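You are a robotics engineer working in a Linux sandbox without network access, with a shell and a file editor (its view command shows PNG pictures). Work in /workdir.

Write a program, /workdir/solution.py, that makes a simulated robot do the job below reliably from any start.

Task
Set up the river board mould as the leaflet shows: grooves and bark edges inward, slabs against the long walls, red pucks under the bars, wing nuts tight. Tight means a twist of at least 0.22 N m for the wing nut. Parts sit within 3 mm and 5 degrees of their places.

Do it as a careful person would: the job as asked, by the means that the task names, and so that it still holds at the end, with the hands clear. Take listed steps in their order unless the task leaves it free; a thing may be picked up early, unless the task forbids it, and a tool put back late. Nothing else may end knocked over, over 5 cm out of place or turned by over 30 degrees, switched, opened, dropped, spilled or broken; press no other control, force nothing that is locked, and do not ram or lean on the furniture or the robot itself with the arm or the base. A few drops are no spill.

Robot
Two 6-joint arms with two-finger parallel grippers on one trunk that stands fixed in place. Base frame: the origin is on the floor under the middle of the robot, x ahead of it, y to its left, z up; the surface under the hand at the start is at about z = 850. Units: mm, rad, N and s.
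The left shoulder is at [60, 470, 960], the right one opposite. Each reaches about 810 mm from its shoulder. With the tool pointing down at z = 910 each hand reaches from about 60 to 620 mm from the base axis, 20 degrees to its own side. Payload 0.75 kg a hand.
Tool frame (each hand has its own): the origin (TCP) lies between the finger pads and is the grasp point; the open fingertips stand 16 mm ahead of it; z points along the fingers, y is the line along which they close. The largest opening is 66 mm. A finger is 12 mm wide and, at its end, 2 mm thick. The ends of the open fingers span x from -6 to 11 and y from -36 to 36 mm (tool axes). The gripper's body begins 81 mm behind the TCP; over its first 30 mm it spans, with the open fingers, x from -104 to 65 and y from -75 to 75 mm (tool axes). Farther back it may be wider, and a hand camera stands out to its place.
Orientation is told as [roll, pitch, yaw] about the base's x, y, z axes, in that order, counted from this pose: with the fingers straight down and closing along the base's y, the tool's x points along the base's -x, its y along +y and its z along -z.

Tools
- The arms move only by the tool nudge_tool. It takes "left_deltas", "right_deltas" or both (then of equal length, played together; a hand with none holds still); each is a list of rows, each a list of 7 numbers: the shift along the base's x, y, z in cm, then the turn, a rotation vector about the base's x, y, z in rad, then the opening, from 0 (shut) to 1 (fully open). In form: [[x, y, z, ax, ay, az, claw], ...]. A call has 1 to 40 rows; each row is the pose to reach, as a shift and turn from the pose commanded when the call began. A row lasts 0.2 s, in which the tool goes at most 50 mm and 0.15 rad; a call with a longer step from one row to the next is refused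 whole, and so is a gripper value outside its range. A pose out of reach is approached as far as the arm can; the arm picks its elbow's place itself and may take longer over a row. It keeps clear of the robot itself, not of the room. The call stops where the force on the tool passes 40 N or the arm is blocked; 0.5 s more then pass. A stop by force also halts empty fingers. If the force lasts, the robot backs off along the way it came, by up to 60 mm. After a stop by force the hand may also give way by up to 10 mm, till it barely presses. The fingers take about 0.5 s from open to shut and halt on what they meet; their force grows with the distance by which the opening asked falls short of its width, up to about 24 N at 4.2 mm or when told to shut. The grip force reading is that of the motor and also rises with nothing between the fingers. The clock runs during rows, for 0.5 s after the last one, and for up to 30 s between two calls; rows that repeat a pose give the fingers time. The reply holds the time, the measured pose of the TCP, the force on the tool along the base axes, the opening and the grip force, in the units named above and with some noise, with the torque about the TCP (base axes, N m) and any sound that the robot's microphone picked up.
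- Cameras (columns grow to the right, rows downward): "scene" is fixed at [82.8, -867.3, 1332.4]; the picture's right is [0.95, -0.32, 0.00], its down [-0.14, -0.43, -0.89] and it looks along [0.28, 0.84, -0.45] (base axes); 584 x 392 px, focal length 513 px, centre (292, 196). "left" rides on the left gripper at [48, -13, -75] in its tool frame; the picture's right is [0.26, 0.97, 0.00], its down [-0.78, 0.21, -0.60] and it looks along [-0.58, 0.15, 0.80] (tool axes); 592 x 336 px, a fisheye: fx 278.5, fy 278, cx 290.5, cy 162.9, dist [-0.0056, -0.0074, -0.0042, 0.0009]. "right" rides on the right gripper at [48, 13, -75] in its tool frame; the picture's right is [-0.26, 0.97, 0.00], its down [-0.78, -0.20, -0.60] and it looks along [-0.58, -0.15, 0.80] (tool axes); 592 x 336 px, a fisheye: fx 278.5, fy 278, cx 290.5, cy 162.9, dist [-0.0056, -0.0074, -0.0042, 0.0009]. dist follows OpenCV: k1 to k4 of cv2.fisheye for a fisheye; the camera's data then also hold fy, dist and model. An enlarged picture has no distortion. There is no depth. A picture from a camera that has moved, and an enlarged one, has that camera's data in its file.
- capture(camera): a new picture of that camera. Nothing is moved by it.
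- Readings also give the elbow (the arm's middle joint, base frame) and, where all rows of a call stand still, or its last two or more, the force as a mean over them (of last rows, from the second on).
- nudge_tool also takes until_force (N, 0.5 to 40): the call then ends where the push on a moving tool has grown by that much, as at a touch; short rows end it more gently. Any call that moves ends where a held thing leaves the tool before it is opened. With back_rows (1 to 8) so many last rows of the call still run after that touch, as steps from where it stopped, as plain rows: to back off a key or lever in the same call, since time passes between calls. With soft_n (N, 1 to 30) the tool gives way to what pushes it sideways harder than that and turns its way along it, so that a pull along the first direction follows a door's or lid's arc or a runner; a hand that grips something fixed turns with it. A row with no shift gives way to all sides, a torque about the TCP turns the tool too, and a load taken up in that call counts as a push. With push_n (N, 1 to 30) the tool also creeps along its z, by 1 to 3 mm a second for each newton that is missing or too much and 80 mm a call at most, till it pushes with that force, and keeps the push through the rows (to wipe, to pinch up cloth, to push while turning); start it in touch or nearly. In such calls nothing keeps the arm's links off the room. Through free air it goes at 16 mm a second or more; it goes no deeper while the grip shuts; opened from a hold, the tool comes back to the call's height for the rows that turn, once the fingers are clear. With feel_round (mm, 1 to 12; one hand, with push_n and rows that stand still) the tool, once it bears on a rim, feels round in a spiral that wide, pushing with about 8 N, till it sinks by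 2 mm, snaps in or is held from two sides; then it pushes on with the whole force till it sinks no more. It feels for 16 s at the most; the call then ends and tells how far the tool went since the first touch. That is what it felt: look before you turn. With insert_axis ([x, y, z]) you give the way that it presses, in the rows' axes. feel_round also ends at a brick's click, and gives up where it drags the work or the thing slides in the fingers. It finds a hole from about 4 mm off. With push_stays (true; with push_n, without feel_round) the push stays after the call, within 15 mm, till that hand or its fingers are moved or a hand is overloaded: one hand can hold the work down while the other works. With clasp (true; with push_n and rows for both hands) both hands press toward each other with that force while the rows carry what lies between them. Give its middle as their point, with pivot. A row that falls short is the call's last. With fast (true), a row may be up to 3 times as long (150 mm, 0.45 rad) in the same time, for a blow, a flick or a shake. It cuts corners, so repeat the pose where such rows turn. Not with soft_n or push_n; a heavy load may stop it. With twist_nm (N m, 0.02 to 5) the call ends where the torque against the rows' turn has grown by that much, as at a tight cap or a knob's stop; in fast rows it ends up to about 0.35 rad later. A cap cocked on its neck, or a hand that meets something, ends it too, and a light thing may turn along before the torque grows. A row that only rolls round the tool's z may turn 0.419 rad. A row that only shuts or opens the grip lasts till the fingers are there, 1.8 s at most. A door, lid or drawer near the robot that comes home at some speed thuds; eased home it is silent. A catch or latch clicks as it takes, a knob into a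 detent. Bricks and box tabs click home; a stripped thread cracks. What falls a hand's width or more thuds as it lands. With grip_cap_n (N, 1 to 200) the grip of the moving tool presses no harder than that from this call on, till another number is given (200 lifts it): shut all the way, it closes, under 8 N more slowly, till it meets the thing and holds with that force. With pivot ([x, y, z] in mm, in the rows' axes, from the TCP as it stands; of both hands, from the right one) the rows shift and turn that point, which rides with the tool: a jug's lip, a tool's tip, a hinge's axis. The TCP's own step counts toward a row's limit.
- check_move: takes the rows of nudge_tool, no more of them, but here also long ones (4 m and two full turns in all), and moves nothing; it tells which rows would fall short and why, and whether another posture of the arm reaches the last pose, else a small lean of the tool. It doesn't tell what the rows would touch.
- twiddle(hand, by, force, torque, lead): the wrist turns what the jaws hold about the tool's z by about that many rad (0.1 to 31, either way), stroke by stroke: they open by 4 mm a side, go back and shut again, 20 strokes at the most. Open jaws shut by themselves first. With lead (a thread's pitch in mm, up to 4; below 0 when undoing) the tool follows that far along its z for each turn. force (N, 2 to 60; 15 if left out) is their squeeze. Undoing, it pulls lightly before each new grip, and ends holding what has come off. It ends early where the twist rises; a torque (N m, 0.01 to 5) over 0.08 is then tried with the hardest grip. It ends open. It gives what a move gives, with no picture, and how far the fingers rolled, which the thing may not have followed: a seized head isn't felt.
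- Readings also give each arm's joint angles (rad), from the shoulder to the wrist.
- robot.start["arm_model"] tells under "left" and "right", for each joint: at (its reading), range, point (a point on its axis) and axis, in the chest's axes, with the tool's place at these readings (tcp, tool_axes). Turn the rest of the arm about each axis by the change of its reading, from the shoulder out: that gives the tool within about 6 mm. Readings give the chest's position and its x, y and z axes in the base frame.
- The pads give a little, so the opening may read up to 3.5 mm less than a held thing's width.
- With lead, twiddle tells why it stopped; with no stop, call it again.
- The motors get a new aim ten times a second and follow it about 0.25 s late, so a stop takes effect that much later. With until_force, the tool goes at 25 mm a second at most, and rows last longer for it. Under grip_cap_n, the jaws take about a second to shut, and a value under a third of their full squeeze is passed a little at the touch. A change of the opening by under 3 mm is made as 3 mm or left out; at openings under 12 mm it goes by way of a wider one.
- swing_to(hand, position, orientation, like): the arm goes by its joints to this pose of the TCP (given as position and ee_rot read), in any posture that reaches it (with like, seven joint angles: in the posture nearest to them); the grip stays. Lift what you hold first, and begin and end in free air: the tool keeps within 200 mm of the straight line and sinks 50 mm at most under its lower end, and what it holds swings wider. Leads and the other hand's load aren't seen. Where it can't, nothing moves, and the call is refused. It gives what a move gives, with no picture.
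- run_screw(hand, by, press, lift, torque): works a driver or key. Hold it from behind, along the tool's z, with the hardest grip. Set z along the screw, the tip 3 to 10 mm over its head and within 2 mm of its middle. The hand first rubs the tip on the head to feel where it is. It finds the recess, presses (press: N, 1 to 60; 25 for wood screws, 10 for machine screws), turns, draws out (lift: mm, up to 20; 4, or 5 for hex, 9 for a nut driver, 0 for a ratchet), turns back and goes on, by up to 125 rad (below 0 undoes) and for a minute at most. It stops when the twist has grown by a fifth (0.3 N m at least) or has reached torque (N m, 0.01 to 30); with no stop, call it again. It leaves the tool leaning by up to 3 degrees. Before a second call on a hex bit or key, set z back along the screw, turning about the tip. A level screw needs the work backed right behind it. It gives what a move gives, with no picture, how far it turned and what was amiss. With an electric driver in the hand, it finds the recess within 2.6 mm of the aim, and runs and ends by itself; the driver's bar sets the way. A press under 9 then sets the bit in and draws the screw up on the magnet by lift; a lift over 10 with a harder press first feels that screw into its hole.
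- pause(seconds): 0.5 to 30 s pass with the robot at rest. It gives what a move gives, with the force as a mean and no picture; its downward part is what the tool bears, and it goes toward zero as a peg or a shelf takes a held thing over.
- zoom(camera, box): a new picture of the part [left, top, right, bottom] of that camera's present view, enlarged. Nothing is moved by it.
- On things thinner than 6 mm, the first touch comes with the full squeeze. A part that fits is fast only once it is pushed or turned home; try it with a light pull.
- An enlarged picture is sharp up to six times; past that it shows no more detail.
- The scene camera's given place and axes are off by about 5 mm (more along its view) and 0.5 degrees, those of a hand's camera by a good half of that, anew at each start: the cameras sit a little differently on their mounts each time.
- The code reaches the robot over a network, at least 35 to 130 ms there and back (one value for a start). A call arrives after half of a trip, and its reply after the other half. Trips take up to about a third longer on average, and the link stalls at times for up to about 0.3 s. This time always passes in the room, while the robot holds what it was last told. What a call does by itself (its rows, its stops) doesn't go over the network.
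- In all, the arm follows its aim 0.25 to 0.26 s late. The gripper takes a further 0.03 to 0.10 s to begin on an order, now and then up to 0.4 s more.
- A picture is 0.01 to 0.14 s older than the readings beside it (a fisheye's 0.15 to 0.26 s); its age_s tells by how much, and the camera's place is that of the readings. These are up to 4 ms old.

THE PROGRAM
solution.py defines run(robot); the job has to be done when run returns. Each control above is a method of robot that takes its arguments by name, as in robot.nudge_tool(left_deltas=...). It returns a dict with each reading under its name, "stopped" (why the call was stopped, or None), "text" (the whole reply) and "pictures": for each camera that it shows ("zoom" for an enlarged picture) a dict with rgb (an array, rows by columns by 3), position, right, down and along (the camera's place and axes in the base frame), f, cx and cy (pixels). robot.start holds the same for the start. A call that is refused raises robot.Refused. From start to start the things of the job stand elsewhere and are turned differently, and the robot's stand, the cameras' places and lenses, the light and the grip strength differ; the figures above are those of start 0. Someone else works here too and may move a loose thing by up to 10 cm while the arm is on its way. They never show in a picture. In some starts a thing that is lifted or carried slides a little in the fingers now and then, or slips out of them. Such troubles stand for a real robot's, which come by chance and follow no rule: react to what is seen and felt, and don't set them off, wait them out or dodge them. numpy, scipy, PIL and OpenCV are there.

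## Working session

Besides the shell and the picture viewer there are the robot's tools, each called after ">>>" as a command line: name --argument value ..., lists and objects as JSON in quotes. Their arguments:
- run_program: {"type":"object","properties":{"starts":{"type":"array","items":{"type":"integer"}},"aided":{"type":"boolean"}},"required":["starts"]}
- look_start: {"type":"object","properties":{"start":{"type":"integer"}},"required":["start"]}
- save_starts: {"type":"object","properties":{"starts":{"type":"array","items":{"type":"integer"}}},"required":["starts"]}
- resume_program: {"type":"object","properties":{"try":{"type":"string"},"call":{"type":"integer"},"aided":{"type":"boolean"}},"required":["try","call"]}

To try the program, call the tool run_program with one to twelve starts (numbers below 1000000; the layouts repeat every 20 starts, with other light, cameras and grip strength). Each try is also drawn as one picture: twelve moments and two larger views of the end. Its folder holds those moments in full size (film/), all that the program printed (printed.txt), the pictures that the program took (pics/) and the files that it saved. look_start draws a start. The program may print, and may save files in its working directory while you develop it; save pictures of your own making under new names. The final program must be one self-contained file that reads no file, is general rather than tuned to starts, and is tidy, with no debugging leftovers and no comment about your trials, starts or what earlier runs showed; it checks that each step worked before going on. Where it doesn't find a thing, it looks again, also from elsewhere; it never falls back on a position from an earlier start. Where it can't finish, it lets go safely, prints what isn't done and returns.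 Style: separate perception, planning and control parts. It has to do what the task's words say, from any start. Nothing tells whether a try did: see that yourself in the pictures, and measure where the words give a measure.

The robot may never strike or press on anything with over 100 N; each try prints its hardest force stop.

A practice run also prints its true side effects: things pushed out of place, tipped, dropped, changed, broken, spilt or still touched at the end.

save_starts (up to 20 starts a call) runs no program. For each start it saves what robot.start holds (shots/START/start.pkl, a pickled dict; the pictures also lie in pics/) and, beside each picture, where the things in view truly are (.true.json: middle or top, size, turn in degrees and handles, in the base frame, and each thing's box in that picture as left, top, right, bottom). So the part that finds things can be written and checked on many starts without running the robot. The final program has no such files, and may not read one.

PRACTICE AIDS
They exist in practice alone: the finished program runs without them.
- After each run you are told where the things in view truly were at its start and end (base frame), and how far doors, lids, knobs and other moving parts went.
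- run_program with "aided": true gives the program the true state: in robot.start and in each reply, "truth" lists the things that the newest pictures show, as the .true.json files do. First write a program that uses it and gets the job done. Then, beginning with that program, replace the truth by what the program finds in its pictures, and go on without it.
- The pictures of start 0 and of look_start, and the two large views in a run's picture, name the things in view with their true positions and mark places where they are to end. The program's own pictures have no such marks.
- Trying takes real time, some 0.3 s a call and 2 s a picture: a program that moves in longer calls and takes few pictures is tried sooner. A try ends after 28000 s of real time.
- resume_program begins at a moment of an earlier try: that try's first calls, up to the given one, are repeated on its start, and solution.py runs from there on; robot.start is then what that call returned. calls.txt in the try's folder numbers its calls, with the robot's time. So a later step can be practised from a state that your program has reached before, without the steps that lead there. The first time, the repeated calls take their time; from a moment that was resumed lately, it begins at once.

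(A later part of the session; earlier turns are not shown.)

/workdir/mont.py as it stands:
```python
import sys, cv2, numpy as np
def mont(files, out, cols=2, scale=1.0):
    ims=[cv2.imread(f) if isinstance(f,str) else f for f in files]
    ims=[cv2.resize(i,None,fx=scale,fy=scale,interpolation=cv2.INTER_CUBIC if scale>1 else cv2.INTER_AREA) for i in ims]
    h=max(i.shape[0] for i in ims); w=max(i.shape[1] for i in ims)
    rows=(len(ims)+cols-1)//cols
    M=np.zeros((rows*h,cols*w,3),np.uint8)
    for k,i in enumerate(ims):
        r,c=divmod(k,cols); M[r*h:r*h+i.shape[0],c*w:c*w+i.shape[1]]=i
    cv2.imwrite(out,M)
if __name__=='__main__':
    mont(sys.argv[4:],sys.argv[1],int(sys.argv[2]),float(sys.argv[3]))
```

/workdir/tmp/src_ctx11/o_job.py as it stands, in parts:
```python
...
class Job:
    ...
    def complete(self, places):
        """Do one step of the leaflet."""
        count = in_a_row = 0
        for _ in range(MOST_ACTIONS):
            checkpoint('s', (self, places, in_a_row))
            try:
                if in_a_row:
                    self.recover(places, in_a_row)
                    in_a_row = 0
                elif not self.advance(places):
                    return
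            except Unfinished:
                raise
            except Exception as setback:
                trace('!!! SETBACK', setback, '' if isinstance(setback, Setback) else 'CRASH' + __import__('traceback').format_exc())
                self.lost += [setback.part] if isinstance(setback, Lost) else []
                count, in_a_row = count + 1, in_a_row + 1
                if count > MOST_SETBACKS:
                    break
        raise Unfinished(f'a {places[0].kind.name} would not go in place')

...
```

>>> run_program --starts '[49,53,54,55,56,58,61,62,68,70,71,79]'

```text
start 49: the program ran to its end; ended at 1830 s after 948 calls; force stops 0; side effects: none; picture: runs/040_start49/film.png
truly, at the start (base frame, mm): long mould wall middle [527.0, 10.0, 882.0], turned -96.0 degrees; end wall middle [433.0, 427.0, 882.0], turned -96.0 degrees; clamp bar middle [390.0, -199.0, 870.0], turned -96.0 degrees; long mould wall middle [586.0, 4.0, 882.0], turned 84.0 degrees; end wall middle [518.0, 471.0, 882.0], turned -96.0 degrees; clamp bar middle [384.0, -259.0, 870.0], turned -96.0 degrees; walnut slab middle [455.0, 250.0, 874.0], turned 174.0 degrees; ash slab middle [465.0, 341.0, 874.0], turned 174.0 degrees; pressure puck middle [283.0, -309.0, 869.0], turned -96.0 degrees; wide washer middle [278.0, -361.0, 871.0], turned -96.0 degrees; pressure puck middle [353.0, -316.0, 869.0], turned -96.0 degrees; wide washer middle [347.0, -368.0, 871.0], turned -96.0 degrees; pressure puck middle [422.0, -323.0, 869.0], turned -96.0 degrees; wide washer middle [417.0, -375.0, 871.0], turned -96.0 degrees; pressure puck middle [540.0, -405.0, 869.0], turned 65.0 degrees; wide washer middle [487.0, -383.0, 871.0], turned -96.0 degrees
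truly, at the end (base frame, mm): long mould wall middle [290.0, 35.0, 899.0], turned -96.0 degrees; end wall middle [393.0, 176.0, 899.0], turned 84.0 degrees; clamp bar middle [370.0, -53.0, 927.0], turned -96.0 degrees; long mould wall middle [465.0, 17.0, 899.0], turned 84.0 degrees; end wall middle [361.0, -123.0, 899.0], turned -96.0 degrees; clamp bar middle [386.0, 106.0, 927.0], turned -96.0 degrees; walnut slab middle [330.0, 33.0, 891.0], turned -96.0 degrees; ash slab middle [425.0, 20.0, 891.0], turned 84.0 degrees; pressure puck middle [422.0, -59.0, 911.0], turned 3.0 degrees; wide washer middle [456.0, -63.0, 936.0], turned 95.0 degrees; pressure puck middle [315.0, -48.0, 911.0], turned 19.0 degrees; wide washer middle [282.0, -44.0, 936.0], turned 68.0 degrees; pressure puck middle [439.0, 101.0, 911.0], turned -159.0 degrees; wide washer middle [298.0, 114.0, 936.0], turned -112.0 degrees; pressure puck middle [331.0, 111.0, 911.0], turned -1.0 degrees; wide washer middle [472.0, 97.0, 936.0], turned 41.0 degrees
The mould is set up.

start 53: the program ran to its end; ended at 1829 s after 969 calls; force stops 0; side effects: none; picture: runs/040_start53/film.png
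truly, at the start (base frame, mm): long mould wall middle [527.0, 10.0, 882.0], turned -96.0 degrees; end wall middle [463.0, 415.0, 882.0], turned 95.0 degrees; clamp bar middle [390.0, -199.0, 870.0], turned -96.0 degrees; long mould wall middle [586.0, 4.0, 882.0], turned 84.0 degrees; end wall middle [554.0, 529.0, 879.0], turned -155.0 degrees; clamp bar middle [384.0, -259.0, 870.0], turned -96.0 degrees; walnut slab middle [455.0, 250.0, 874.0], turned 174.0 degrees; ash slab middle [465.0, 341.0, 874.0], turned 174.0 degrees; pressure puck middle [283.0, -309.0, 869.0], turned -96.0 degrees; wide washer middle [278.0, -361.0, 871.0], turned -96.0 degrees; pressure puck middle [346.0, -322.0, 869.0], turned 161.0 degrees; wide washer middle [347.0, -368.0, 871.0], turned -96.0 degrees; pressure puck middle [422.0, -323.0, 869.0], turned -96.0 degrees; wide washer middle [417.0, -375.0, 871.0], turned -96.0 degrees; pressure puck middle [551.0, -303.0, 869.0], turned 58.0 degrees; wide washer middle [487.0, -383.0, 871.0], turned -96.0 degrees
truly, at the end (base frame, mm): long mould wall middle [290.0, 36.0, 899.0], turned -96.0 degrees; end wall middle [393.0, 176.0, 899.0], turned 84.0 degrees; clamp bar middle [370.0, -53.0, 927.0], turned -96.0 degrees; long mould wall middle [465.0, 18.0, 899.0], turned 84.0 degrees; end wall middle [363.0, -123.0, 899.0], turned -96.0 degrees; clamp bar middle [386.0, 105.0, 927.0], turned 84.0 degrees; walnut slab middle [330.0, 33.0, 891.0], turned -96.0 degrees; ash slab middle [425.0, 20.0, 891.0], turned 84.0 degrees; pressure puck middle [316.0, -49.0, 911.0], turned -87.0 degrees; wide washer middle [456.0, -63.0, 936.0], turned 158.0 degrees; pressure puck middle [422.0, -59.0, 911.0], turned -56.0 degrees;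 wide washer middle [282.0, -45.0, 936.0], turned 90.0 degrees; pressure puck middle [440.0, 100.0, 911.0], turned 76.0 degrees; wide washer middle [298.0, 114.0, 936.0], turned 144.0 degrees; pressure puck middle [331.0, 111.0, 911.0], turned 73.0 degrees; wide washer middle [473.0, 97.0, 936.0], turned 34.0 degrees
The mould is set up.

start 54: the program ran to its end; ended at 1901 s after 965 calls; force stops 0; side effects: none; picture: runs/040_start54/film.png
truly, at the start (base frame, mm): long mould wall middle [508.0, -3.0, 882.0], turned 89.0 degrees; end wall middle [433.0, 427.0, 882.0], turned -96.0 degrees; clamp bar middle [390.0, -199.0, 870.0], turned -96.0 degrees; long mould wall middle [586.0, 4.0, 882.0], turned 84.0 degrees; end wall middle [489.0, 499.0, 882.0], turned 102.0 degrees; clamp bar middle [384.0, -259.0, 870.0], turned -96.0 degrees; walnut slab middle [455.0, 250.0, 874.0], turned 174.0 degrees; ash slab middle [465.0, 341.0, 874.0], turned 174.0 degrees; pressure puck middle [283.0, -309.0, 869.0], turned -96.0 degrees; wide washer middle [278.0, -361.0, 871.0], turned -96.0 degrees; pressure puck middle [353.0, -316.0, 869.0], turned -96.0 degrees; wide washer middle [347.0, -368.0, 871.0], turned -96.0 degrees; pressure puck middle [422.0, -323.0, 869.0], turned -96.0 degrees; wide washer middle [417.0, -375.0, 871.0], turned -96.0 degrees; pressure puck middle [514.0, -373.0, 869.0], turned -42.0 degrees; wide washer middle [487.0, -383.0, 871.0], turned -96.0 degrees
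truly, at the end (base frame, mm): long mould wall middle [465.0, 18.0, 899.0], turned 84.0 degrees; end wall middle [392.0, 177.0, 899.0], turned 84.0 degrees; clamp bar middle [370.0, -53.0, 927.0], turned -96.0 degrees; long mould wall middle [289.0, 36.0, 899.0], turned -96.0 degrees; end wall middle [364.0, -123.0, 899.0], turned 84.0 degrees; clamp bar middle [386.0, 107.0, 927.0], turned -96.0 degrees; walnut slab middle [329.0, 33.0, 891.0], turned -96.0 degrees; ash slab middle [425.0, 24.0, 891.0], turned 84.0 degrees; pressure puck middle [423.0, -58.0, 911.0], turned 78.0 degrees; wide washer middle [457.0, -62.0, 936.0], turned 143.0 degrees; pressure puck middle [315.0, -49.0, 911.0], turned -87.0 degrees; wide washer middle [282.0, -45.0, 936.0], turned -119.0 degrees; pressure puck middle [438.0, 99.0, 911.0], turned -157.0 degrees; wide washer middle [298.0, 114.0, 936.0], turned 50.0 degrees; pressure puck middle [331.0, 112.0, 911.0], turned -168.0 degrees; wide washer middle [472.0, 97.0, 936.0], turned -2.0 degrees
The mould is set up.

start 55: the program ran to its end; ended at 3128 s after 1266 calls; force stops 0; side effects: none; picture: runs/040_start55/film.png
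truly, at the start (base frame, mm): long mould wall middle [527.0, 60.0, 882.0], turned -96.0 degrees; end wall middle [433.0, 477.0, 882.0], turned -96.0 degrees; clamp bar middle [390.0, -149.0, 870.0], turned -96.0 degrees; long mould wall middle [586.0, 54.0, 882.0], turned 84.0 degrees; end wall middle [509.0, 617.0, 870.0], turned 90.0 degrees; clamp bar middle [384.0, -209.0, 870.0], turned -96.0 degrees; walnut slab middle [455.0, 300.0, 874.0], turned 174.0 degrees; ash slab middle [465.0, 391.0, 874.0], turned 174.0 degrees; pressure puck middle [283.0, -259.0, 869.0], turned -96.0 degrees; wide washer middle [278.0, -311.0, 871.0], turned -96.0 degrees; pressure puck middle [353.0, -266.0, 869.0], turned -96.0 degrees; wide washer middle [347.0, -318.0, 871.0], turned -96.0 degrees; pressure puck middle [422.0, -273.0, 869.0], turned -96.0 degrees; wide washer middle [417.0, -325.0, 871.0], turned -96.0 degrees; pressure puck middle [514.0, -266.0, 869.0], turned 3.0 degrees; wide washer middle [487.0, -333.0, 871.0], turned -96.0 degrees
truly, at the end (base frame, mm): long mould wall middle [289.0, 85.0, 899.0], turned -96.0 degrees; end wall middle [391.0, 226.0, 899.0], turned 84.0 degrees; clamp bar middle [370.0, -3.0, 927.0], turned -96.0 degrees; long mould wall middle [465.0, 67.0, 899.0], turned 84.0 degrees; end wall middle [361.0, -73.0, 899.0], turned 84.0 degrees; clamp bar middle [386.0, 156.0, 927.0], turned -96.0 degrees; walnut slab middle [329.0, 82.0, 891.0], turned -96.0 degrees; ash slab middle [425.0, 70.0, 891.0], turned 84.0 degrees; pressure puck middle [423.0, -10.0, 911.0], turned 95.0 degrees; wide washer middle [456.0, -12.0, 936.0], turned 58.0 degrees; pressure puck middle [315.0, 1.0, 911.0], turned 8.0 degrees; wide washer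 middle [282.0, 5.0, 936.0], turned 57.0 degrees; pressure puck middle [331.0, 160.0, 911.0], turned -123.0 degrees; wide washer middle [422.0, -324.0, 881.0], turned -60.0 degrees; pressure puck middle [438.0, 149.0, 911.0], turned -94.0 degrees; wide washer middle [298.0, 164.0, 936.0], turned 5.0 degrees
Stopped: a washer would not go in place
Not done: a washer is not in its place; a wing nut is not in its place.

start 56: the program ran to its end; ended at 2089 s after 1032 calls; force stops 0; side effects: none; picture: runs/040_start56/film.png
truly, at the start (base frame, mm): long mould wall middle [527.0, 10.0, 882.0], turned -96.0 degrees; end wall middle [370.0, 510.0, 882.0], turned -133.0 degrees; clamp bar middle [390.0, -199.0, 870.0], turned -96.0 degrees; long mould wall middle [586.0, 4.0, 882.0], turned 84.0 degrees; end wall middle [549.0, 539.0, 877.0], turned -49.0 degrees; clamp bar middle [384.0, -259.0, 870.0], turned -96.0 degrees; walnut slab middle [455.0, 250.0, 874.0], turned 174.0 degrees; ash slab middle [465.0, 341.0, 874.0], turned 174.0 degrees; pressure puck middle [283.0, -309.0, 869.0], turned -96.0 degrees; wide washer middle [278.0, -361.0, 871.0], turned -96.0 degrees; pressure puck middle [353.0, -316.0, 869.0], turned -96.0 degrees; wide washer middle [347.0, -368.0, 871.0], turned -96.0 degrees; pressure puck middle [422.0, -323.0, 869.0], turned -96.0 degrees; wide washer middle [417.0, -375.0, 871.0], turned -96.0 degrees; pressure puck middle [514.0, -351.0, 869.0], turned -120.0 degrees; wide washer middle [487.0, -383.0, 871.0], turned -96.0 degrees
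truly, at the end (base frame, mm): long mould wall middle [289.0, 35.0, 899.0], turned -96.0 degrees; end wall middle [392.0, 176.0, 899.0], turned -96.0 degrees; clamp bar middle [370.0, -53.0, 927.0], turned -96.0 degrees; long mould wall middle [465.0, 17.0, 899.0], turned 84.0 degrees; end wall middle [360.0, -124.0, 899.0], turned 84.0 degrees; clamp bar middle [385.0, 106.0, 927.0], turned 84.0 degrees; walnut slab middle [329.0, 32.0, 891.0], turned -96.0 degrees; ash slab middle [424.0, 20.0, 891.0], turned 84.0 degrees; pressure puck middle [315.0, -48.0, 911.0], turned -27.0 degrees; wide washer middle [456.0, -63.0, 936.0], turned 102.0 degrees; pressure puck middle [423.0, -58.0, 911.0], turned 3.0 degrees; wide washer middle [282.0, -45.0, 936.0], turned 67.0 degrees; pressure puck middle [438.0, 100.0, 911.0], turned -8.0 degrees; wide washer middle [297.0, 114.0, 936.0], turned 51.0 degrees; pressure puck middle [331.0, 111.0, 911.0], turned -53.0 degrees; wide washer middle [472.0, 96.0, 936.0], turned 7.0 degrees
Stopped: a wing nut would not go in place
Not done: a wing nut is not in its place.

start 58: the program ran to its end; ended at 1665 s after 879 calls; force stops 0; side effects: none; picture: runs/040_start58/film.png
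truly, at the start (base frame, mm): long mould wall middle [527.0, 10.0, 882.0], turned -96.0 degrees; end wall middle [433.0, 427.0, 882.0], turned -96.0 degrees; clamp bar middle [390.0, -199.0, 870.0], turned -96.0 degrees; long mould wall middle [586.0, 4.0, 882.0], turned 84.0 degrees; end wall middle [510.0, 565.0, 877.0], turned 153.0 degrees; clamp bar middle [384.0, -259.0, 870.0], turned -96.0 degrees; walnut slab middle [455.0, 250.0, 874.0], turned 174.0 degrees; ash slab middle [465.0, 341.0, 874.0], turned 174.0 degrees; pressure puck middle [283.0, -309.0, 869.0], turned -96.0 degrees; wide washer middle [278.0, -361.0, 871.0], turned -96.0 degrees; pressure puck middle [353.0, -316.0, 869.0], turned -96.0 degrees; wide washer middle [347.0, -368.0, 871.0], turned -96.0 degrees; pressure puck middle [422.0, -323.0, 869.0], turned -96.0 degrees; wide washer middle [417.0, -375.0, 871.0], turned -96.0 degrees; pressure puck middle [494.0, -334.0, 869.0], turned 62.0 degrees; wide washer middle [487.0, -383.0, 871.0], turned -96.0 degrees
truly, at the end (base frame, mm): long mould wall middle [289.0, 36.0, 899.0], turned -96.0 degrees; end wall middle [393.0, 176.0, 899.0], turned -96.0 degrees; clamp bar middle [370.0, -53.0, 927.0], turned -96.0 degrees; long mould wall middle [465.0, 18.0, 899.0], turned 84.0 degrees; end wall middle [361.0, -123.0, 899.0], turned -96.0 degrees; clamp bar middle [385.0, 106.0, 927.0], turned 84.0 degrees; walnut slab middle [329.0, 33.0, 891.0], turned -96.0 degrees; ash slab middle [424.0, 20.0, 891.0], turned 84.0 degrees; pressure puck middle [422.0, -59.0, 911.0], turned 78.0 degrees; wide washer middle [456.0, -63.0, 936.0], turned 93.0 degrees; pressure puck middle [316.0, -49.0, 911.0], turned -117.0 degrees;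 wide washer middle [282.0, -44.0, 936.0], turned -112.0 degrees; pressure puck middle [439.0, 101.0, 911.0], turned 98.0 degrees; wide washer middle [299.0, 114.0, 936.0], turned -19.0 degrees; pressure puck middle [332.0, 111.0, 911.0], turned -113.0 degrees; wide washer middle [472.0, 96.0, 936.0], turned 150.0 degrees
The mould is set up.

start 61: the program ran to its end; ended at 2213 s after 1085 calls; force stops 0; side effects: none; picture: runs/040_start61/film.png
truly, at the start (base frame, mm): long mould wall middle [577.0, 110.0, 882.0], turned -96.0 degrees; end wall middle [483.0, 527.0, 882.0], turned -96.0 degrees; clamp bar middle [440.0, -99.0, 870.0], turned -96.0 degrees; long mould wall middle [636.0, 104.0, 882.0], turned 84.0 degrees; end wall middle [568.0, 571.0, 882.0], turned -96.0 degrees; clamp bar middle [434.0, -159.0, 870.0], turned -96.0 degrees; walnut slab middle [505.0, 350.0, 874.0], turned 174.0 degrees; ash slab middle [515.0, 441.0, 874.0], turned 174.0 degrees; pressure puck middle [333.0, -209.0, 869.0], turned -96.0 degrees; wide washer middle [328.0, -261.0, 871.0], turned -96.0 degrees; pressure puck middle [403.0, -216.0, 869.0], turned -96.0 degrees; wide washer middle [397.0, -268.0, 871.0], turned -96.0 degrees; pressure puck middle [472.0, -223.0, 869.0], turned -96.0 degrees; wide washer middle [467.0, -275.0, 871.0], turned -96.0 degrees; pressure puck middle [577.0, -223.0, 869.0], turned -26.0 degrees; wide washer middle [537.0, -283.0, 871.0], turned -96.0 degrees
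truly, at the end (base frame, mm): long mould wall middle [341.0, 135.0, 899.0], turned -96.0 degrees; end wall middle [444.0, 275.0, 899.0], turned 84.0 degrees; clamp bar middle [438.0, 205.0, 927.0], turned -96.0 degrees; long mould wall middle [517.0, 117.0, 899.0], turned 84.0 degrees; end wall middle [412.0, -24.0, 899.0], turned -96.0 degrees; clamp bar middle [422.0, 46.0, 927.0], turned -96.0 degrees; walnut slab middle [381.0, 130.0, 891.0], turned -96.0 degrees; ash slab middle [476.0, 121.0, 891.0], turned 84.0 degrees; pressure puck middle [382.0, 211.0, 911.0], turned 65.0 degrees; wide washer middle [507.0, 36.0, 936.0], turned 81.0 degrees; pressure puck middle [475.0, 42.0, 911.0], turned -151.0 degrees; wide washer middle [333.0, 54.0, 936.0], turned 75.0 degrees; pressure puck middle [489.0, 200.0, 911.0], turned 59.0 degrees; wide washer middle [524.0, 195.0, 936.0], turned 30.0 degrees; wide washer middle [350.0, 214.0, 936.0], turned -172.0 degrees; wing nut middle [334.0, 54.0, 947.0], turned -55.0 degrees
The mould is set up.

start 62: the program ran to its end; ended at 1122 s after 493 calls; force stops 0; side effects: none; picture: runs/040_start62/film.png
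truly, at the start (base frame, mm): long mould wall middle [577.0, -40.0, 882.0], turned -96.0 degrees; end wall middle [483.0, 377.0, 882.0], turned -96.0 degrees; clamp bar middle [440.0, -249.0, 870.0], turned -96.0 degrees; long mould wall middle [636.0, -46.0, 882.0], turned 84.0 degrees; end wall middle [568.0, 421.0, 882.0], turned -96.0 degrees; clamp bar middle [434.0, -309.0, 870.0], turned -96.0 degrees; walnut slab middle [505.0, 200.0, 874.0], turned 174.0 degrees; ash slab middle [515.0, 291.0, 874.0], turned 174.0 degrees; pressure puck middle [333.0, -359.0, 869.0], turned -96.0 degrees; wide washer middle [328.0, -411.0, 871.0], turned -96.0 degrees; pressure puck middle [403.0, -366.0, 869.0], turned -96.0 degrees; wide washer middle [397.0, -418.0, 871.0], turned -96.0 degrees; pressure puck middle [507.0, -366.0, 869.0], turned -17.0 degrees; wide washer middle [467.0, -425.0, 871.0], turned -96.0 degrees; pressure puck middle [573.0, -386.0, 869.0], turned -176.0 degrees; wide washer middle [537.0, -433.0, 871.0], turned -96.0 degrees
truly, at the end (base frame, mm): long mould wall middle [340.0, -16.0, 899.0], turned -96.0 degrees; end wall middle [443.0, 124.0, 899.0], turned 84.0 degrees; clamp bar middle [440.0, -249.0, 870.0], turned -96.0 degrees; long mould wall middle [514.0, -34.0, 899.0], turned 84.0 degrees; end wall middle [430.0, 77.0, 920.0], turned -91.0 degrees; clamp bar middle [434.0, -309.0, 870.0], turned -96.0 degrees; walnut slab middle [505.0, 200.0, 874.0], turned 174.0 degrees; ash slab middle [515.0, 291.0, 874.0], turned 174.0 degrees; pressure puck middle [333.0, -359.0, 869.0], turned -96.0 degrees; wide washer middle [328.0, -411.0, 871.0], turned -96.0 degrees; pressure puck middle [403.0, -366.0, 869.0], turned -96.0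 degrees; wide washer middle [397.0, -418.0, 871.0], turned -96.0 degrees; pressure puck middle [507.0, -366.0, 869.0], turned -17.0 degrees; wide washer middle [467.0, -426.0, 871.0], turned -96.0 degrees; pressure puck middle [573.0, -386.0, 869.0], turned -176.0 degrees; wide washer middle [537.0, -433.0, 871.0], turned -96.0 degrees
Stopped: no end wall was found
Not done: a ash slab is not in its place; a bar is not in its place; a end wall is not in its place; a puck is not in its place; a walnut slab is not in its place; a washer is not in its place; a wing nut is not in its place.

start 68: the program ran to its end; ended at 2389 s after 1225 calls; force stops 0; side effects: none; picture: runs/040_start68/film.png
truly, at the start (base frame, mm): long mould wall middle [577.0, 60.0, 882.0], turned -96.0 degrees; end wall middle [417.0, 480.0, 882.0], turned 82.0 degrees; clamp bar middle [440.0, -149.0, 870.0], turned -96.0 degrees; long mould wall middle [636.0, 54.0, 882.0], turned 84.0 degrees; end wall middle [564.0, 553.0, 882.0], turned 82.0 degrees; clamp bar middle [434.0, -209.0, 870.0], turned -96.0 degrees; walnut slab middle [505.0, 300.0, 874.0], turned 174.0 degrees; ash slab middle [515.0, 391.0, 874.0], turned 174.0 degrees; pressure puck middle [333.0, -259.0, 869.0], turned -96.0 degrees; wide washer middle [328.0, -311.0, 871.0], turned -96.0 degrees; pressure puck middle [403.0, -266.0, 869.0], turned -96.0 degrees; wide washer middle [397.0, -318.0, 871.0], turned -96.0 degrees; pressure puck middle [472.0, -273.0, 869.0], turned -96.0 degrees; wide washer middle [467.0, -325.0, 871.0], turned -96.0 degrees; pressure puck middle [587.0, -253.0, 869.0], turned -71.0 degrees; wide washer middle [537.0, -333.0, 871.0], turned -96.0 degrees
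truly, at the end (base frame, mm): long mould wall middle [338.0, 87.0, 899.0], turned -96.0 degrees; end wall middle [442.0, 226.0, 899.0], turned 84.0 degrees; clamp bar middle [418.0, -3.0, 927.0], turned -96.0 degrees; long mould wall middle [514.0, 68.0, 899.0], turned 84.0 degrees; end wall middle [410.0, -73.0, 899.0], turned -96.0 degrees; clamp bar middle [434.0, 155.0, 927.0], turned -96.0 degrees; walnut slab middle [378.0, 81.0, 891.0], turned -96.0 degrees; ash slab middle [473.0, 71.0, 891.0], turned 84.0 degrees; pressure puck middle [470.0, -8.0, 911.0], turned 92.0 degrees; wide washer middle [504.0, -13.0, 936.0], turned 42.0 degrees; pressure puck middle [362.0, 3.0, 911.0], turned 48.0 degrees; wide washer middle [331.0, 6.0, 936.0], turned 110.0 degrees; pressure puck middle [381.0, 163.0, 911.0], turned 162.0 degrees; wide washer middle [521.0, 146.0, 936.0], turned -92.0 degrees; pressure puck middle [488.0, 152.0, 911.0], turned -153.0 degrees; wide washer middle [347.0, 165.0, 936.0], turned 16.0 degrees
The mould is set up.

start 70: the program ran to its end; ended at 1942 s after 1001 calls; force stops 0; side effects: none; picture: runs/040_start70/film.png
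truly, at the start (base frame, mm): long mould wall middle [577.0, 10.0, 882.0], turned -96.0 degrees; end wall middle [483.0, 427.0, 882.0], turned -96.0 degrees; clamp bar middle [440.0, -199.0, 870.0], turned -96.0 degrees; long mould wall middle [636.0, 4.0, 882.0], turned 84.0 degrees; end wall middle [599.0, 559.0, 877.0], turned 22.0 degrees; clamp bar middle [434.0, -259.0, 870.0], turned -96.0 degrees; walnut slab middle [505.0, 250.0, 874.0], turned 174.0 degrees; ash slab middle [515.0, 341.0, 874.0], turned 174.0 degrees; pressure puck middle [333.0, -309.0, 869.0], turned -96.0 degrees; wide washer middle [328.0, -361.0, 871.0], turned -96.0 degrees; pressure puck middle [403.0, -316.0, 869.0], turned -96.0 degrees; wide washer middle [397.0, -369.0, 871.0], turned -96.0 degrees; pressure puck middle [472.0, -323.0, 869.0], turned -96.0 degrees; wide washer middle [467.0, -376.0, 871.0], turned -96.0 degrees; pressure puck middle [565.0, -344.0, 869.0], turned 29.0 degrees; wide washer middle [537.0, -383.0, 871.0], turned -96.0 degrees
truly, at the end (base frame, mm): long mould wall middle [340.0, 36.0, 899.0], turned -96.0 degrees; end wall middle [444.0, 176.0, 899.0], turned 84.0 degrees; clamp bar middle [420.0, -53.0, 927.0], turned -96.0 degrees; long mould wall middle [516.0, 18.0, 899.0], turned 84.0 degrees; end wall middle [413.0, -123.0, 899.0], turned -96.0 degrees; clamp bar middle [436.0, 105.0, 927.0], turned -96.0 degrees; walnut slab middle [380.0, 33.0, 891.0], turned -96.0 degrees; ash slab middle [475.0, 21.0, 891.0], turned 84.0 degrees; pressure puck middle [472.0, -59.0, 911.0], turned 62.0 degrees; wide washer middle [506.0, -62.0, 936.0], turned 150.0 degrees; pressure puck middle [364.0, -48.0, 911.0], turned 63.0 degrees; wide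 washer middle [332.0, -45.0, 936.0], turned 126.0 degrees; pressure puck middle [488.0, 100.0, 911.0], turned 128.0 degrees; wide washer middle [349.0, 114.0, 936.0], turned 69.0 degrees; pressure puck middle [383.0, 112.0, 911.0], turned -52.0 degrees; wide washer middle [523.0, 96.0, 936.0], turned -18.0 degrees
The mould is set up.

start 71: the program ran to its end; ended at 1962 s after 989 calls; force stops 0; side effects: none; picture: runs/040_start71/film.png
truly, at the start (base frame, mm): long mould wall middle [577.0, 10.0, 882.0], turned -96.0 degrees; end wall middle [483.0, 427.0, 882.0], turned -96.0 degrees; clamp bar middle [440.0, -199.0, 870.0], turned -96.0 degrees; long mould wall middle [636.0, 4.0, 882.0], turned 84.0 degrees; end wall middle [581.0, 541.0, 870.0], turned 94.0 degrees; clamp bar middle [434.0, -259.0, 870.0], turned -96.0 degrees; walnut slab middle [505.0, 250.0, 874.0], turned 174.0 degrees; ash slab middle [515.0, 341.0, 874.0], turned 174.0 degrees; pressure puck middle [333.0, -309.0, 869.0], turned -96.0 degrees; wide washer middle [328.0, -361.0, 871.0], turned -96.0 degrees; pressure puck middle [403.0, -316.0, 869.0], turned -96.0 degrees; wide washer middle [397.0, -368.0, 871.0], turned -96.0 degrees; pressure puck middle [440.0, -319.0, 869.0], turned 114.0 degrees; wide washer middle [467.0, -375.0, 871.0], turned -96.0 degrees; pressure puck middle [601.0, -373.0, 869.0], turned -35.0 degrees; wide washer middle [537.0, -383.0, 871.0], turned -96.0 degrees
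truly, at the end (base frame, mm): long mould wall middle [339.0, 36.0, 899.0], turned -96.0 degrees; end wall middle [440.0, 177.0, 899.0], turned 84.0 degrees; clamp bar middle [420.0, -53.0, 927.0], turned -96.0 degrees; long mould wall middle [515.0, 18.0, 899.0], turned 84.0 degrees; end wall middle [414.0, -123.0, 899.0], turned 84.0 degrees; clamp bar middle [435.0, 106.0, 927.0], turned -96.0 degrees; walnut slab middle [380.0, 31.0, 891.0], turned -96.0 degrees; ash slab middle [474.0, 20.0, 891.0], turned 84.0 degrees; pressure puck middle [382.0, 110.0, 911.0], turned -57.0 degrees; wide washer middle [506.0, -62.0, 936.0], turned 69.0 degrees; pressure puck middle [365.0, -50.0, 911.0], turned -132.0 degrees; wide washer middle [332.0, -45.0, 936.0], turned 120.0 degrees; pressure puck middle [473.0, -60.0, 911.0], turned -87.0 degrees; wide washer middle [348.0, 114.0, 936.0], turned -170.0 degrees; pressure puck middle [489.0, 101.0, 911.0], turned 94.0 degrees; wing nut middle [506.0, -62.0, 947.0], turned -26.0 degrees
The mould is set up.

start 79: the program ran to its end; ended at 2026 s after 1075 calls; force stops 0; side effects: none; picture: runs/040_start79/film.png
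truly, at the start (base frame, mm): long mould wall middle [577.0, -40.0, 882.0], turned -96.0 degrees; end wall middle [483.0, 377.0, 882.0], turned -96.0 degrees; clamp bar middle [440.0, -249.0, 870.0], turned -96.0 degrees; long mould wall middle [636.0, -46.0, 882.0], turned 84.0 degrees; end wall middle [561.0, 485.0, 870.0], turned 83.0 degrees; clamp bar middle [434.0, -309.0, 870.0], turned -96.0 degrees; walnut slab middle [505.0, 200.0, 874.0], turned 174.0 degrees; ash slab middle [515.0, 291.0, 874.0], turned 174.0 degrees; pressure puck middle [333.0, -359.0, 869.0], turned -96.0 degrees; wide washer middle [328.0, -411.0, 871.0], turned -96.0 degrees; pressure puck middle [403.0, -366.0, 869.0], turned -96.0 degrees; wide washer middle [397.0, -419.0, 871.0], turned -96.0 degrees; pressure puck middle [472.0, -373.0, 869.0], turned -96.0 degrees; wide washer middle [467.0, -426.0, 871.0], turned -96.0 degrees; pressure puck middle [582.0, -447.0, 869.0], turned 29.0 degrees; wide washer middle [537.0, -433.0, 871.0], turned -96.0 degrees
truly, at the end (base frame, mm): long mould wall middle [340.0, -16.0, 899.0], turned -95.0 degrees; end wall middle [441.0, 126.0, 899.0], turned 85.0 degrees; clamp bar middle [420.0, -103.0, 927.0], turned 84.0 degrees; long mould wall middle [515.0, -32.0, 899.0], turned 85.0 degrees; end wall middle [415.0, -174.0, 899.0], turned -95.0 degrees; clamp bar middle [434.0, 57.0, 927.0], turned -96.0 degrees; walnut slab middle [379.0, -21.0, 891.0], turned -96.0 degrees; ash slab middle [475.0, -27.0, 891.0], turned 85.0 degrees; pressure puck middle [473.0, -109.0, 911.0], turned 31.0 degrees; wide washer middle [507.0, -112.0, 936.0], turned 102.0 degrees; pressure puck middle [366.0, -98.0, 911.0], turned -175.0 degrees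; wide washer middle [333.0, -95.0, 936.0], turned -121.0 degrees; pressure puck middle [489.0, 51.0, 911.0], turned -29.0 degrees; wide washer middle [348.0, 64.0, 936.0], turned 174.0 degrees; pressure puck middle [381.0, 62.0, 911.0], turned 38.0 degrees; wide washer middle [523.0, 48.0, 936.0], turned -12.0 degrees
The mould is set up.
```

```bash
cd /workdir; for d in runs/040_*; do echo "${d#runs/040_}: $(./lg $d | grep '!!!\|CRASH\|no plan\|SOUND' | sed 's/ [0-9]*s\]//; s/!!! SETBACK //; s/^\[//; s/stopped in row [0-9]* (\(.\)[a-z]* hand): //; s/; the commanded.*//; s/SOUND heard: //' | cut -c1-34 | tr '\n' ';')"; done
```

```text
start49: 244 lost a ash ;
start53: 150 lost a EW ;346 lost a puck ;
start54: 
start55: 116 the held thing left the tool;315 lost a puck ;498 lost a bar ;619 lost a washer ;687 lost a washer ;749 lost a washer ;812 lost a washer ;874 lost a washer ;890 lost a washer ;952 lost a washer ;1014 lost a washer ;1076 lost a washer ;1090 no plan;1090 lost a washer ;1152 lost a washer ;1167 no plan;1167 lost a washer ;1181 no plan;1181 lost a washer ;1243 lost a washer ;1258 no plan;1258 lost a washer ;1258 CRASH Traceback (most recent ;
start56: 183 lost a EW ;818 lost a nut ;840 lost a nut ;854 lost a nut ;868 lost a nut ;882 lost a nut ;896 lost a nut ;910 lost a nut ;925 lost a nut ;940 lost a nut ;954 lost a nut ;968 lost a nut ;982 lost a nut ;996 lost a nut ;1010 lost a nut ;1024 lost a nut ;1024 CRASH Traceback (most recent ;
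start58: 
start61: 153 lost a EW ;965 the grip does not suit the pla;968 the grip does not suit the pla;971 the grip does not suit the pla;
start62: 145 lost a EW ;159 lost a EW ;177 lost a EW ;369 lost a EW ;486 CRASH Traceback (most recent c;
start68: 70 the held thing left the tool;204 lost a EW ;857 lost a nut ;882 lost a nut ;931 lost a nut ;
start70: 126 lost a EW ;
start71: 
start79: 45 lost a LW ;84 the part lies otherwise than pl;138 the part lies otherwise than p;229 lost a EW ;
```

View /workdir/runs/040_start55/film.png

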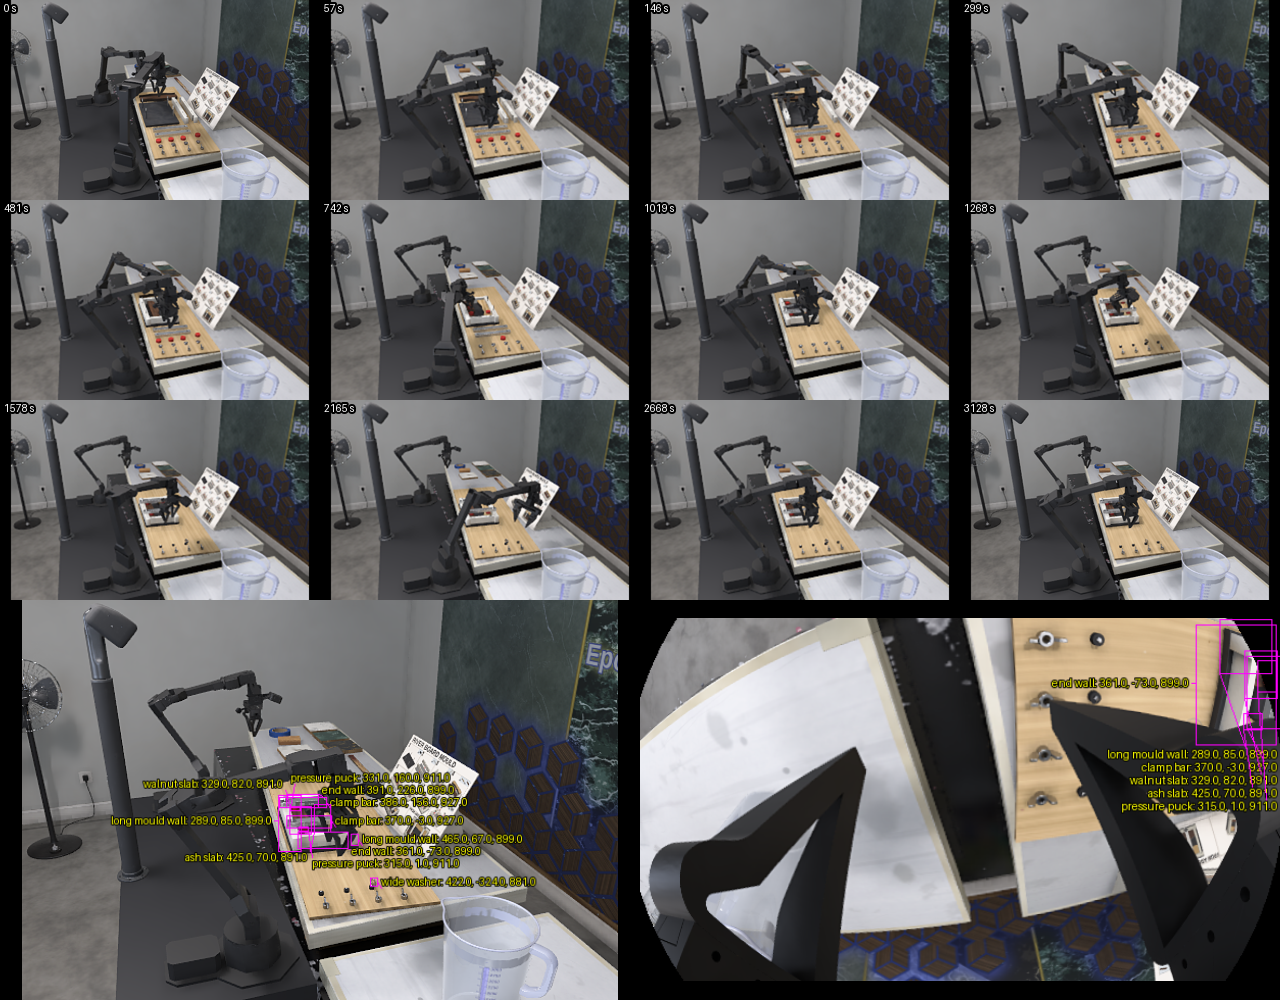

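```bash
cd /workdir && X="learn\|seek\|home [1-9]\|CK\|slips"; W=150 ./lr 040_start55 608 636 "$X" | uniq; ./rp 040_start55 right 613 621; ls runs/040_start55/snap | awk -F_ '$1>=608 && $1<=700' | tr '\n' ' '
```

```text
[610 1197s] fit right [0.82 383.] [-0.05 0.08 0.1 -0.02 0. -0.] [plate 0.71, LW 0.87, washer 0.81, bar 0.94]
[610 1197s] saw washer 0.81 [0.37 -0.66 -0.05 0. -0. 0.02]
[610 1197s] placed [0.28 0.08 -0.05 0. 0. 0.26]
[610 1197s] === move washer right stop 6.6 [-0. -0. 1.] lean 25
[612 1204s] fit right [0.83 208.] [0.11 -0.17 0.14 -0.01 -0.01 0.01] [washer 0.89]
[612 1204s] saw washer 0.89 [0.11 -0.08 -0.01 -0. 0. 0.06]
[612 1204s] home 0 [-1.3 -0.62 -9.85] 0.5
[614 1207s] home 0 [-0.76 -0.32 -1.48] 0.2
[615 1208s] shut 22.0 23.7 skew 0.2
[617 1211s] fit right [0.84 178.] [0.02 -0.04 0.02 -0. -0. 0.] [washer 0.90]
[617 1211s] saw washer 0.9 [-0.07 -0.03 0.6 0.08 -0.1 0.06]
[617 1211s] release cost 0.6811847033495493
[623 1237s] home 0 [-3.44 -1.2 -1.77] 0.7
[629 1252s] fit right [0.79 358.] [0.04 -0.03 0.02 -0.05 -0.01 0.02] [nut 0.81, nut 0.79, nut 0.69, nut 0.66]
[631 1256s] fit right [0.74 1029.] [0.22 -0.2 0.05 0.07 -0.07 0.04] [plate 0.49, LW 0.91, bar 0.92, EW 0.96, nut 0.78, nut 0.85, nut 0.81, nut 0.57, b
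[631 1256s] refind [0.34]
[633 1263s] fit right [0.75 478.] [0.01 0.07 0.08 -0.01 -0. -0.] [plate 0.36, LW 0.99, EW 0.38, nut 0.88, nut 0.83, nut 0.60]
[635 1268s] fit right [0.76 434.] [-0.01 -0.1 -0.19 -0.04 -0.02 0.] [plate 0.58, LW 0.88, nut 0.78, nut 0.78, nut 0.64]
613 nudge_tool 1205.3 [417.3, -318.4, 902.0] [-0.033, 0.466, 2.066] F [-0.1, 0.3, -0.6] M [0.04, -0.01, 0.07] w 37.6 [ 0.64  0.24  1.89 -0.53  1.11 -1.18] 
614 nudge_tool 1207.1 [418.0, -317.8, 882.1] [-0.03, 0.468, 2.066] F [-0.3, 0.4, -0.4] M [0.03, -0.08, 0.1] w 37.6 [ 0.64  0.28  1.9  -0.54  1.06 -1.15] 
615 nudge_tool 1208.4 [417.8, -318.0, 882.1] [-0.03, 0.468, 2.066] F [0.3, 0.8, -0.5] M [0.09, -0.11, 0.03] w 22.0 [ 0.64  0.28  1.9  -0.54  1.06 -1.15] 
616 nudge_tool 1210.6 [414.5, -319.8, 911.3] [-0.014, 0.471, 2.07] F [-2.8, -0.6, -1.6] M [0.08, -0.08, 0.06] w 22.0 [ 0.64  0.22  1.87 -0.52  1.16 -1.2 ] 
617 zoom
618 nudge_tool 1219.8 [364.3, 15.0, 973.8] [0.209, 0.182, -0.85] F [-4.2, -8.1, -1.3] M [-0.16, 0.07, 0.04] w 22.0 [0.97 0.62 0.96 0.13 1.31 1.82] 
619 nudge_tool 1222.8 [329.4, 74.9, 935.7] [0.015, 0.41, -1.422] F [2.4, 4.5, 1.7] M [-0.05, 0.13, 0.05] w 1.4 [1.03 0.72 0.94 0.27 1.16 2.39] 
620 nudge_tool 1223.8 [329.4, 74.2, 935.3] [0.014, 0.409, -1.421] F [-1.7, -1.9, -1.2] M [0.12, -0.05, -0.04] w 1.4 [1.03 0.72 0.94 0.27 1.16 2.39] 
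621 nudge_tool 1225.3 [328.6, 71.1, 944.3] [0.004, 0.389, -1.429] F [-0.7, -0.5, -1.4] M [-0.15, 0.01, 0.01] w 1.4 [1.03 0.72 0.9  0.26 1.22 2.41] 
0610_see.jpg 0612_see.jpg 0617_see.jpg 0629_look.jpg 0631_look.jpg 0633_look.jpg 0635_look.jpg 0637_look.jpg 0639_look.jpg 0641_look.jpg 0643_look.jpg 0645_look.jpg 0647_look.jpg 0649_look.jpg 0651_look.jpg 0654_look.jpg 0656_look.jpg 0658_look.jpg 0660_look.jpg 0662_look.jpg 0664_look.jpg 0666_look.jpg 0668_look.jpg 0670_look.jpg 0672_look.jpg 0675_look.jpg 0677_look.jpg 0679_look.jpg 0681_look.jpg 0683_look.jpg 0685_look.jpg 0687_see.jpg 0691_look.jpg 0693_look.jpg 0695_look.jpg 0697_look.jpg 0699_look.jpg 
```

```bash
cd /workdir && python3 mont.py tmp/a.png 3 0.74 runs/040_start55/snap/06{12,17}_see.jpg runs/040_start55/snap/06{29,31,33}_look.jpg runs/040_start55/snap/0687_see.jpg; ./lg runs/040_start55 | grep "found\|seek washer \*" | awk '{n=substr($1,2)+0; if(n>620)print}' | cut -c1-100 | head
```

```text
[685 1405s] seek washer * 0.52 0.51 [485. -395. 863.] 0 0
[685 1405s] found washer [484.92 -394.56 862.] 0.000513320374268039 [0. 0. 1.]
[747 1583s] seek washer * 0.51 0.5 [593. -116. 936.] 0 0
[747 1583s] found washer [592.81 -116.3 935.] 0.0007846763034553542 [0. 0. 1.]
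[756 1622s] seek washer * 0.55 0.57 [695. -56. 920.] 0 0
[764 1644s] seek washer * 0.44 0.52 [671. -70. 936.] 0 0
[810 1776s] seek washer * 0.52 0.48 [485. -395. 863.] 0 0
[810 1776s] found washer [484.59 -395.21 862.] -0.0005311051340882137 [0. -0. 1.]
[872 1955s] seek washer * 0.58 0.46 [274. -376. 863.] 0 0
[872 1955s] found washer [274.38 -375.79 862.] 0.0041773598413573435 [0. 0. 1.]
```

View /workdir/tmp/a.png

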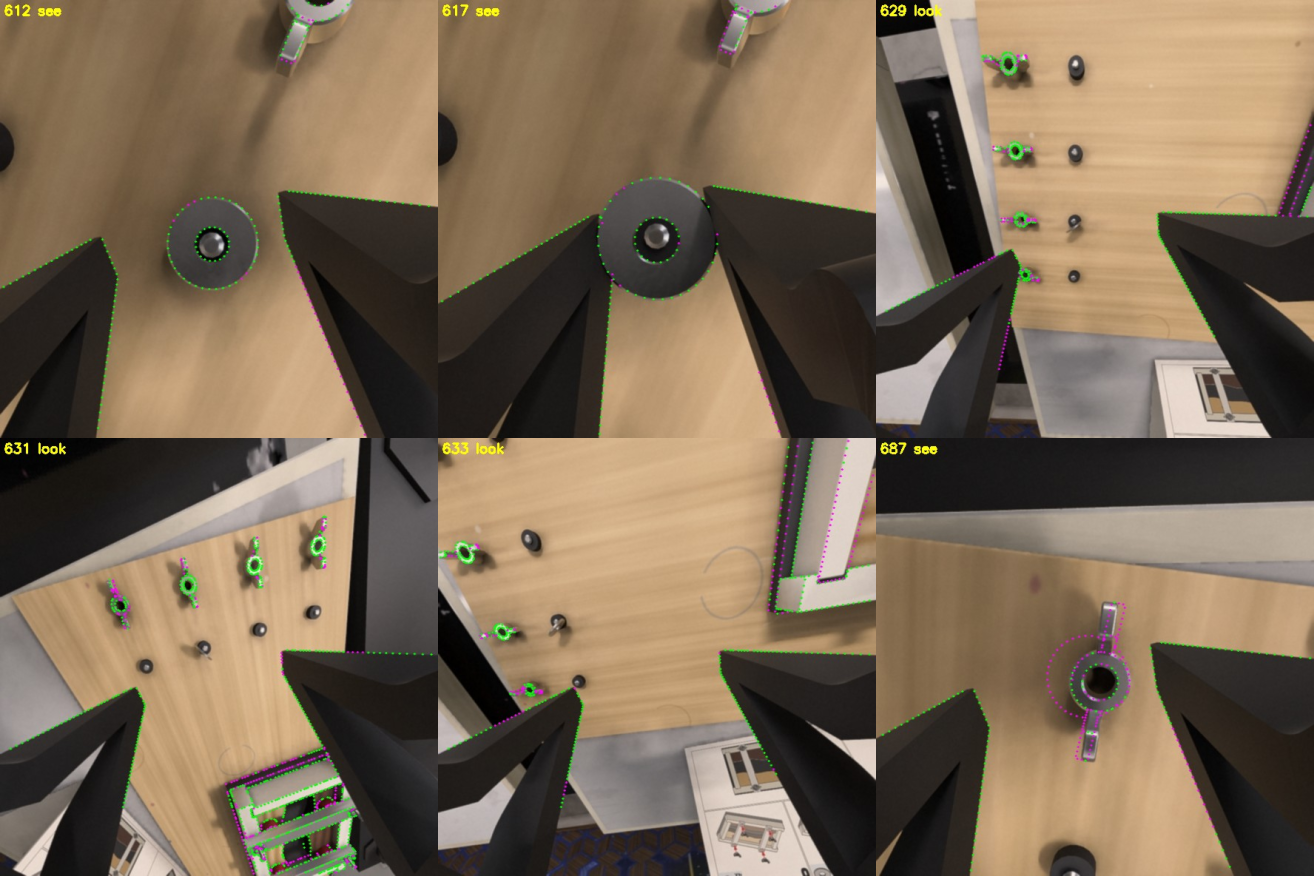

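```bash
cd /workdir && X="learn\|seek\|home [1-9]\|CK\|slips"; W=150 ./lr 040_start56 808 856 "$X" | uniq | cut -c1-130; ls runs/040_start56/snap | awk -F_ '$1>=808 && $1<=856' | tr '\n' ' '
```

```text
[808 1619s] STOPPED nudge_tool stopped in row 9 (left hand): the torque grew by the amount asked; the commanded pose is now the me
[809 1619s] pull -1.059 0.2
[810 1620s] pull -1.005 0.48
[811 1621s] pull -0.928 0.61
[812 1623s] stroke True True 0.48 -0.18
[814 1626s] fit left [0.76 663.] [0.09 0.06 0.08 -0.03 -0.01 0.09] [plate 0.63, LW 0.94, bar 0.94, EW 0.39, nut 0.76]
[814 1626s] saw nut 0.76 [0.26 -0.04 -0.02 -0. 0. 3.85]
[814 1626s] === move nut right stop 15.9 [-0. -0. 16.] lean 36
[818 1639s] fit right [0.29 177.] [-0.01 -0. 0. -0. 0. 0.] [nut 0.03]
[818 1639s] fit right [0.29 179.] [-0. -0.01 -0.03 -0. -0. -0.] [nut 0.03]
[822 1648s] fit right [0.82 132.] [-0. -0. -0. -0. -0. 0.] []
[824 1653s] fit right [0.8 482.] [-0.08 0.09 -0.01 -0.04 -0.04 -0.01] [plate 0.22, bar 0.93, EW 0.97]
[824 1653s] refind [0.62, 0.05]
[826 1662s] fit right [0.81 174.] [-0. -0.03 -0.04 -0.02 -0. 0.] []
[828 1667s] fit right [0.8 132.] [-0. 0. -0. -0. 0. 0.] []
[830 1671s] fit right [0.99 132.] [-0. -0. 0. -0. 0. 0.] []
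[832 1676s] fit right [0.71 329.] [0.01 -0.02 0.01 0.02 -0. 0.] [plate 0.38, LW 0.90]
[832 1676s] refind [0.67, 0.05]
[832 1676s] found nut [480.53 -415.4 869.1] 98.82208708354574 [0.99 0.15 0.01]
[832 1676s] fit right [0.79 169.] [-0.07 -0.01 -0. -0. 0. -0.] []
[832 1676s] fit right [0.78 524.] [-0.01 0.06 0.03 -0.02 -0.03 -0.01] [plate 0.20, bar 0.92, EW 0.98, nut 0.60]
[832 1676s] fit right [0.79 213.] [0.02 -0.01 -0.04 -0.02 -0.01 0.01] []
[832 1676s] fit right [0.8 131.] [-0. 0. -0. -0. 0. 0.] []
[832 1676s] fit right [0.96 145.] [0.01 -0.01 0.01 -0. -0.01 -0.] []
[832 1676s] fit right [0.71 366.] [0.07 0. 0.01 0.02 -0.02 0.01] [plate 0.38, LW 0.90]
[832 1676s] === move nut right stop 17.0 [0. 0. 16.] lean 30
[834 1689s] fit right [0.86 194.] [0.1 -0.02 0.05 -0. 0. -0.] [nut 0.80]
[834 1689s] saw nut 0.8 [-0.36 0.26 -0.32 0.25 -0.9 -0.42]
[834 1689s] home 0 [-1.84 -1.24 -13.02] 0.7
[836 1692s] home 0 [-0.98 -1. -4.62] 0.6
[840 1697s] blocked
[844 1702s] fit right [0.83 131.] [-0. -0. -0. -0. -0. 0.] []
[846 1707s] fit right [0.75 485.] [-0.02 0.01 0.02 0.01 -0.01 0.01] [plate 0.29, LW 0.93, bar 0.68]
[846 1707s] refind [0.78]
[846 1707s] found nut [480.1 -414.97 869.78] 96.60027158816824 [0.99 0.11 -0.01]
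[846 1707s] fit right [0.8 176.] [-0.02 -0.02 -0. -0. 0. -0.] [nut 0.70]
[846 1707s] fit right [0.76 526.] [0.01 0.05 0.01 0.01 -0.02 0.01] [plate 0.29, LW 0.93, bar 0.68]
[846 1707s] === move nut right stop 18.0 [-0. 0. 16.] lean 30
[848 1715s] fit right [0.85 195.] [-0. -0.02 -0. -0. 0. 0.] [nut 0.81]
[848 1715s] saw nut 0.81 [0.04 0.45 -0.21 0.77 -1. -1.12]
[848 1715s] home 0 [-0.93 -1.6 -11.34] 1.5
[850 1718s] home 0 [-0.63 0.6 -4.9] 0.5
[854 1723s] blocked
0814_see.jpg 0818_see.jpg 0822_look.jpg 0824_look.jpg 0826_look.jpg 0828_look.jpg 0830_look.jpg 0832_look.jpg 0834_see.jpg 0844_look.jpg 0846_look.jpg 0848_see.jpg 
```

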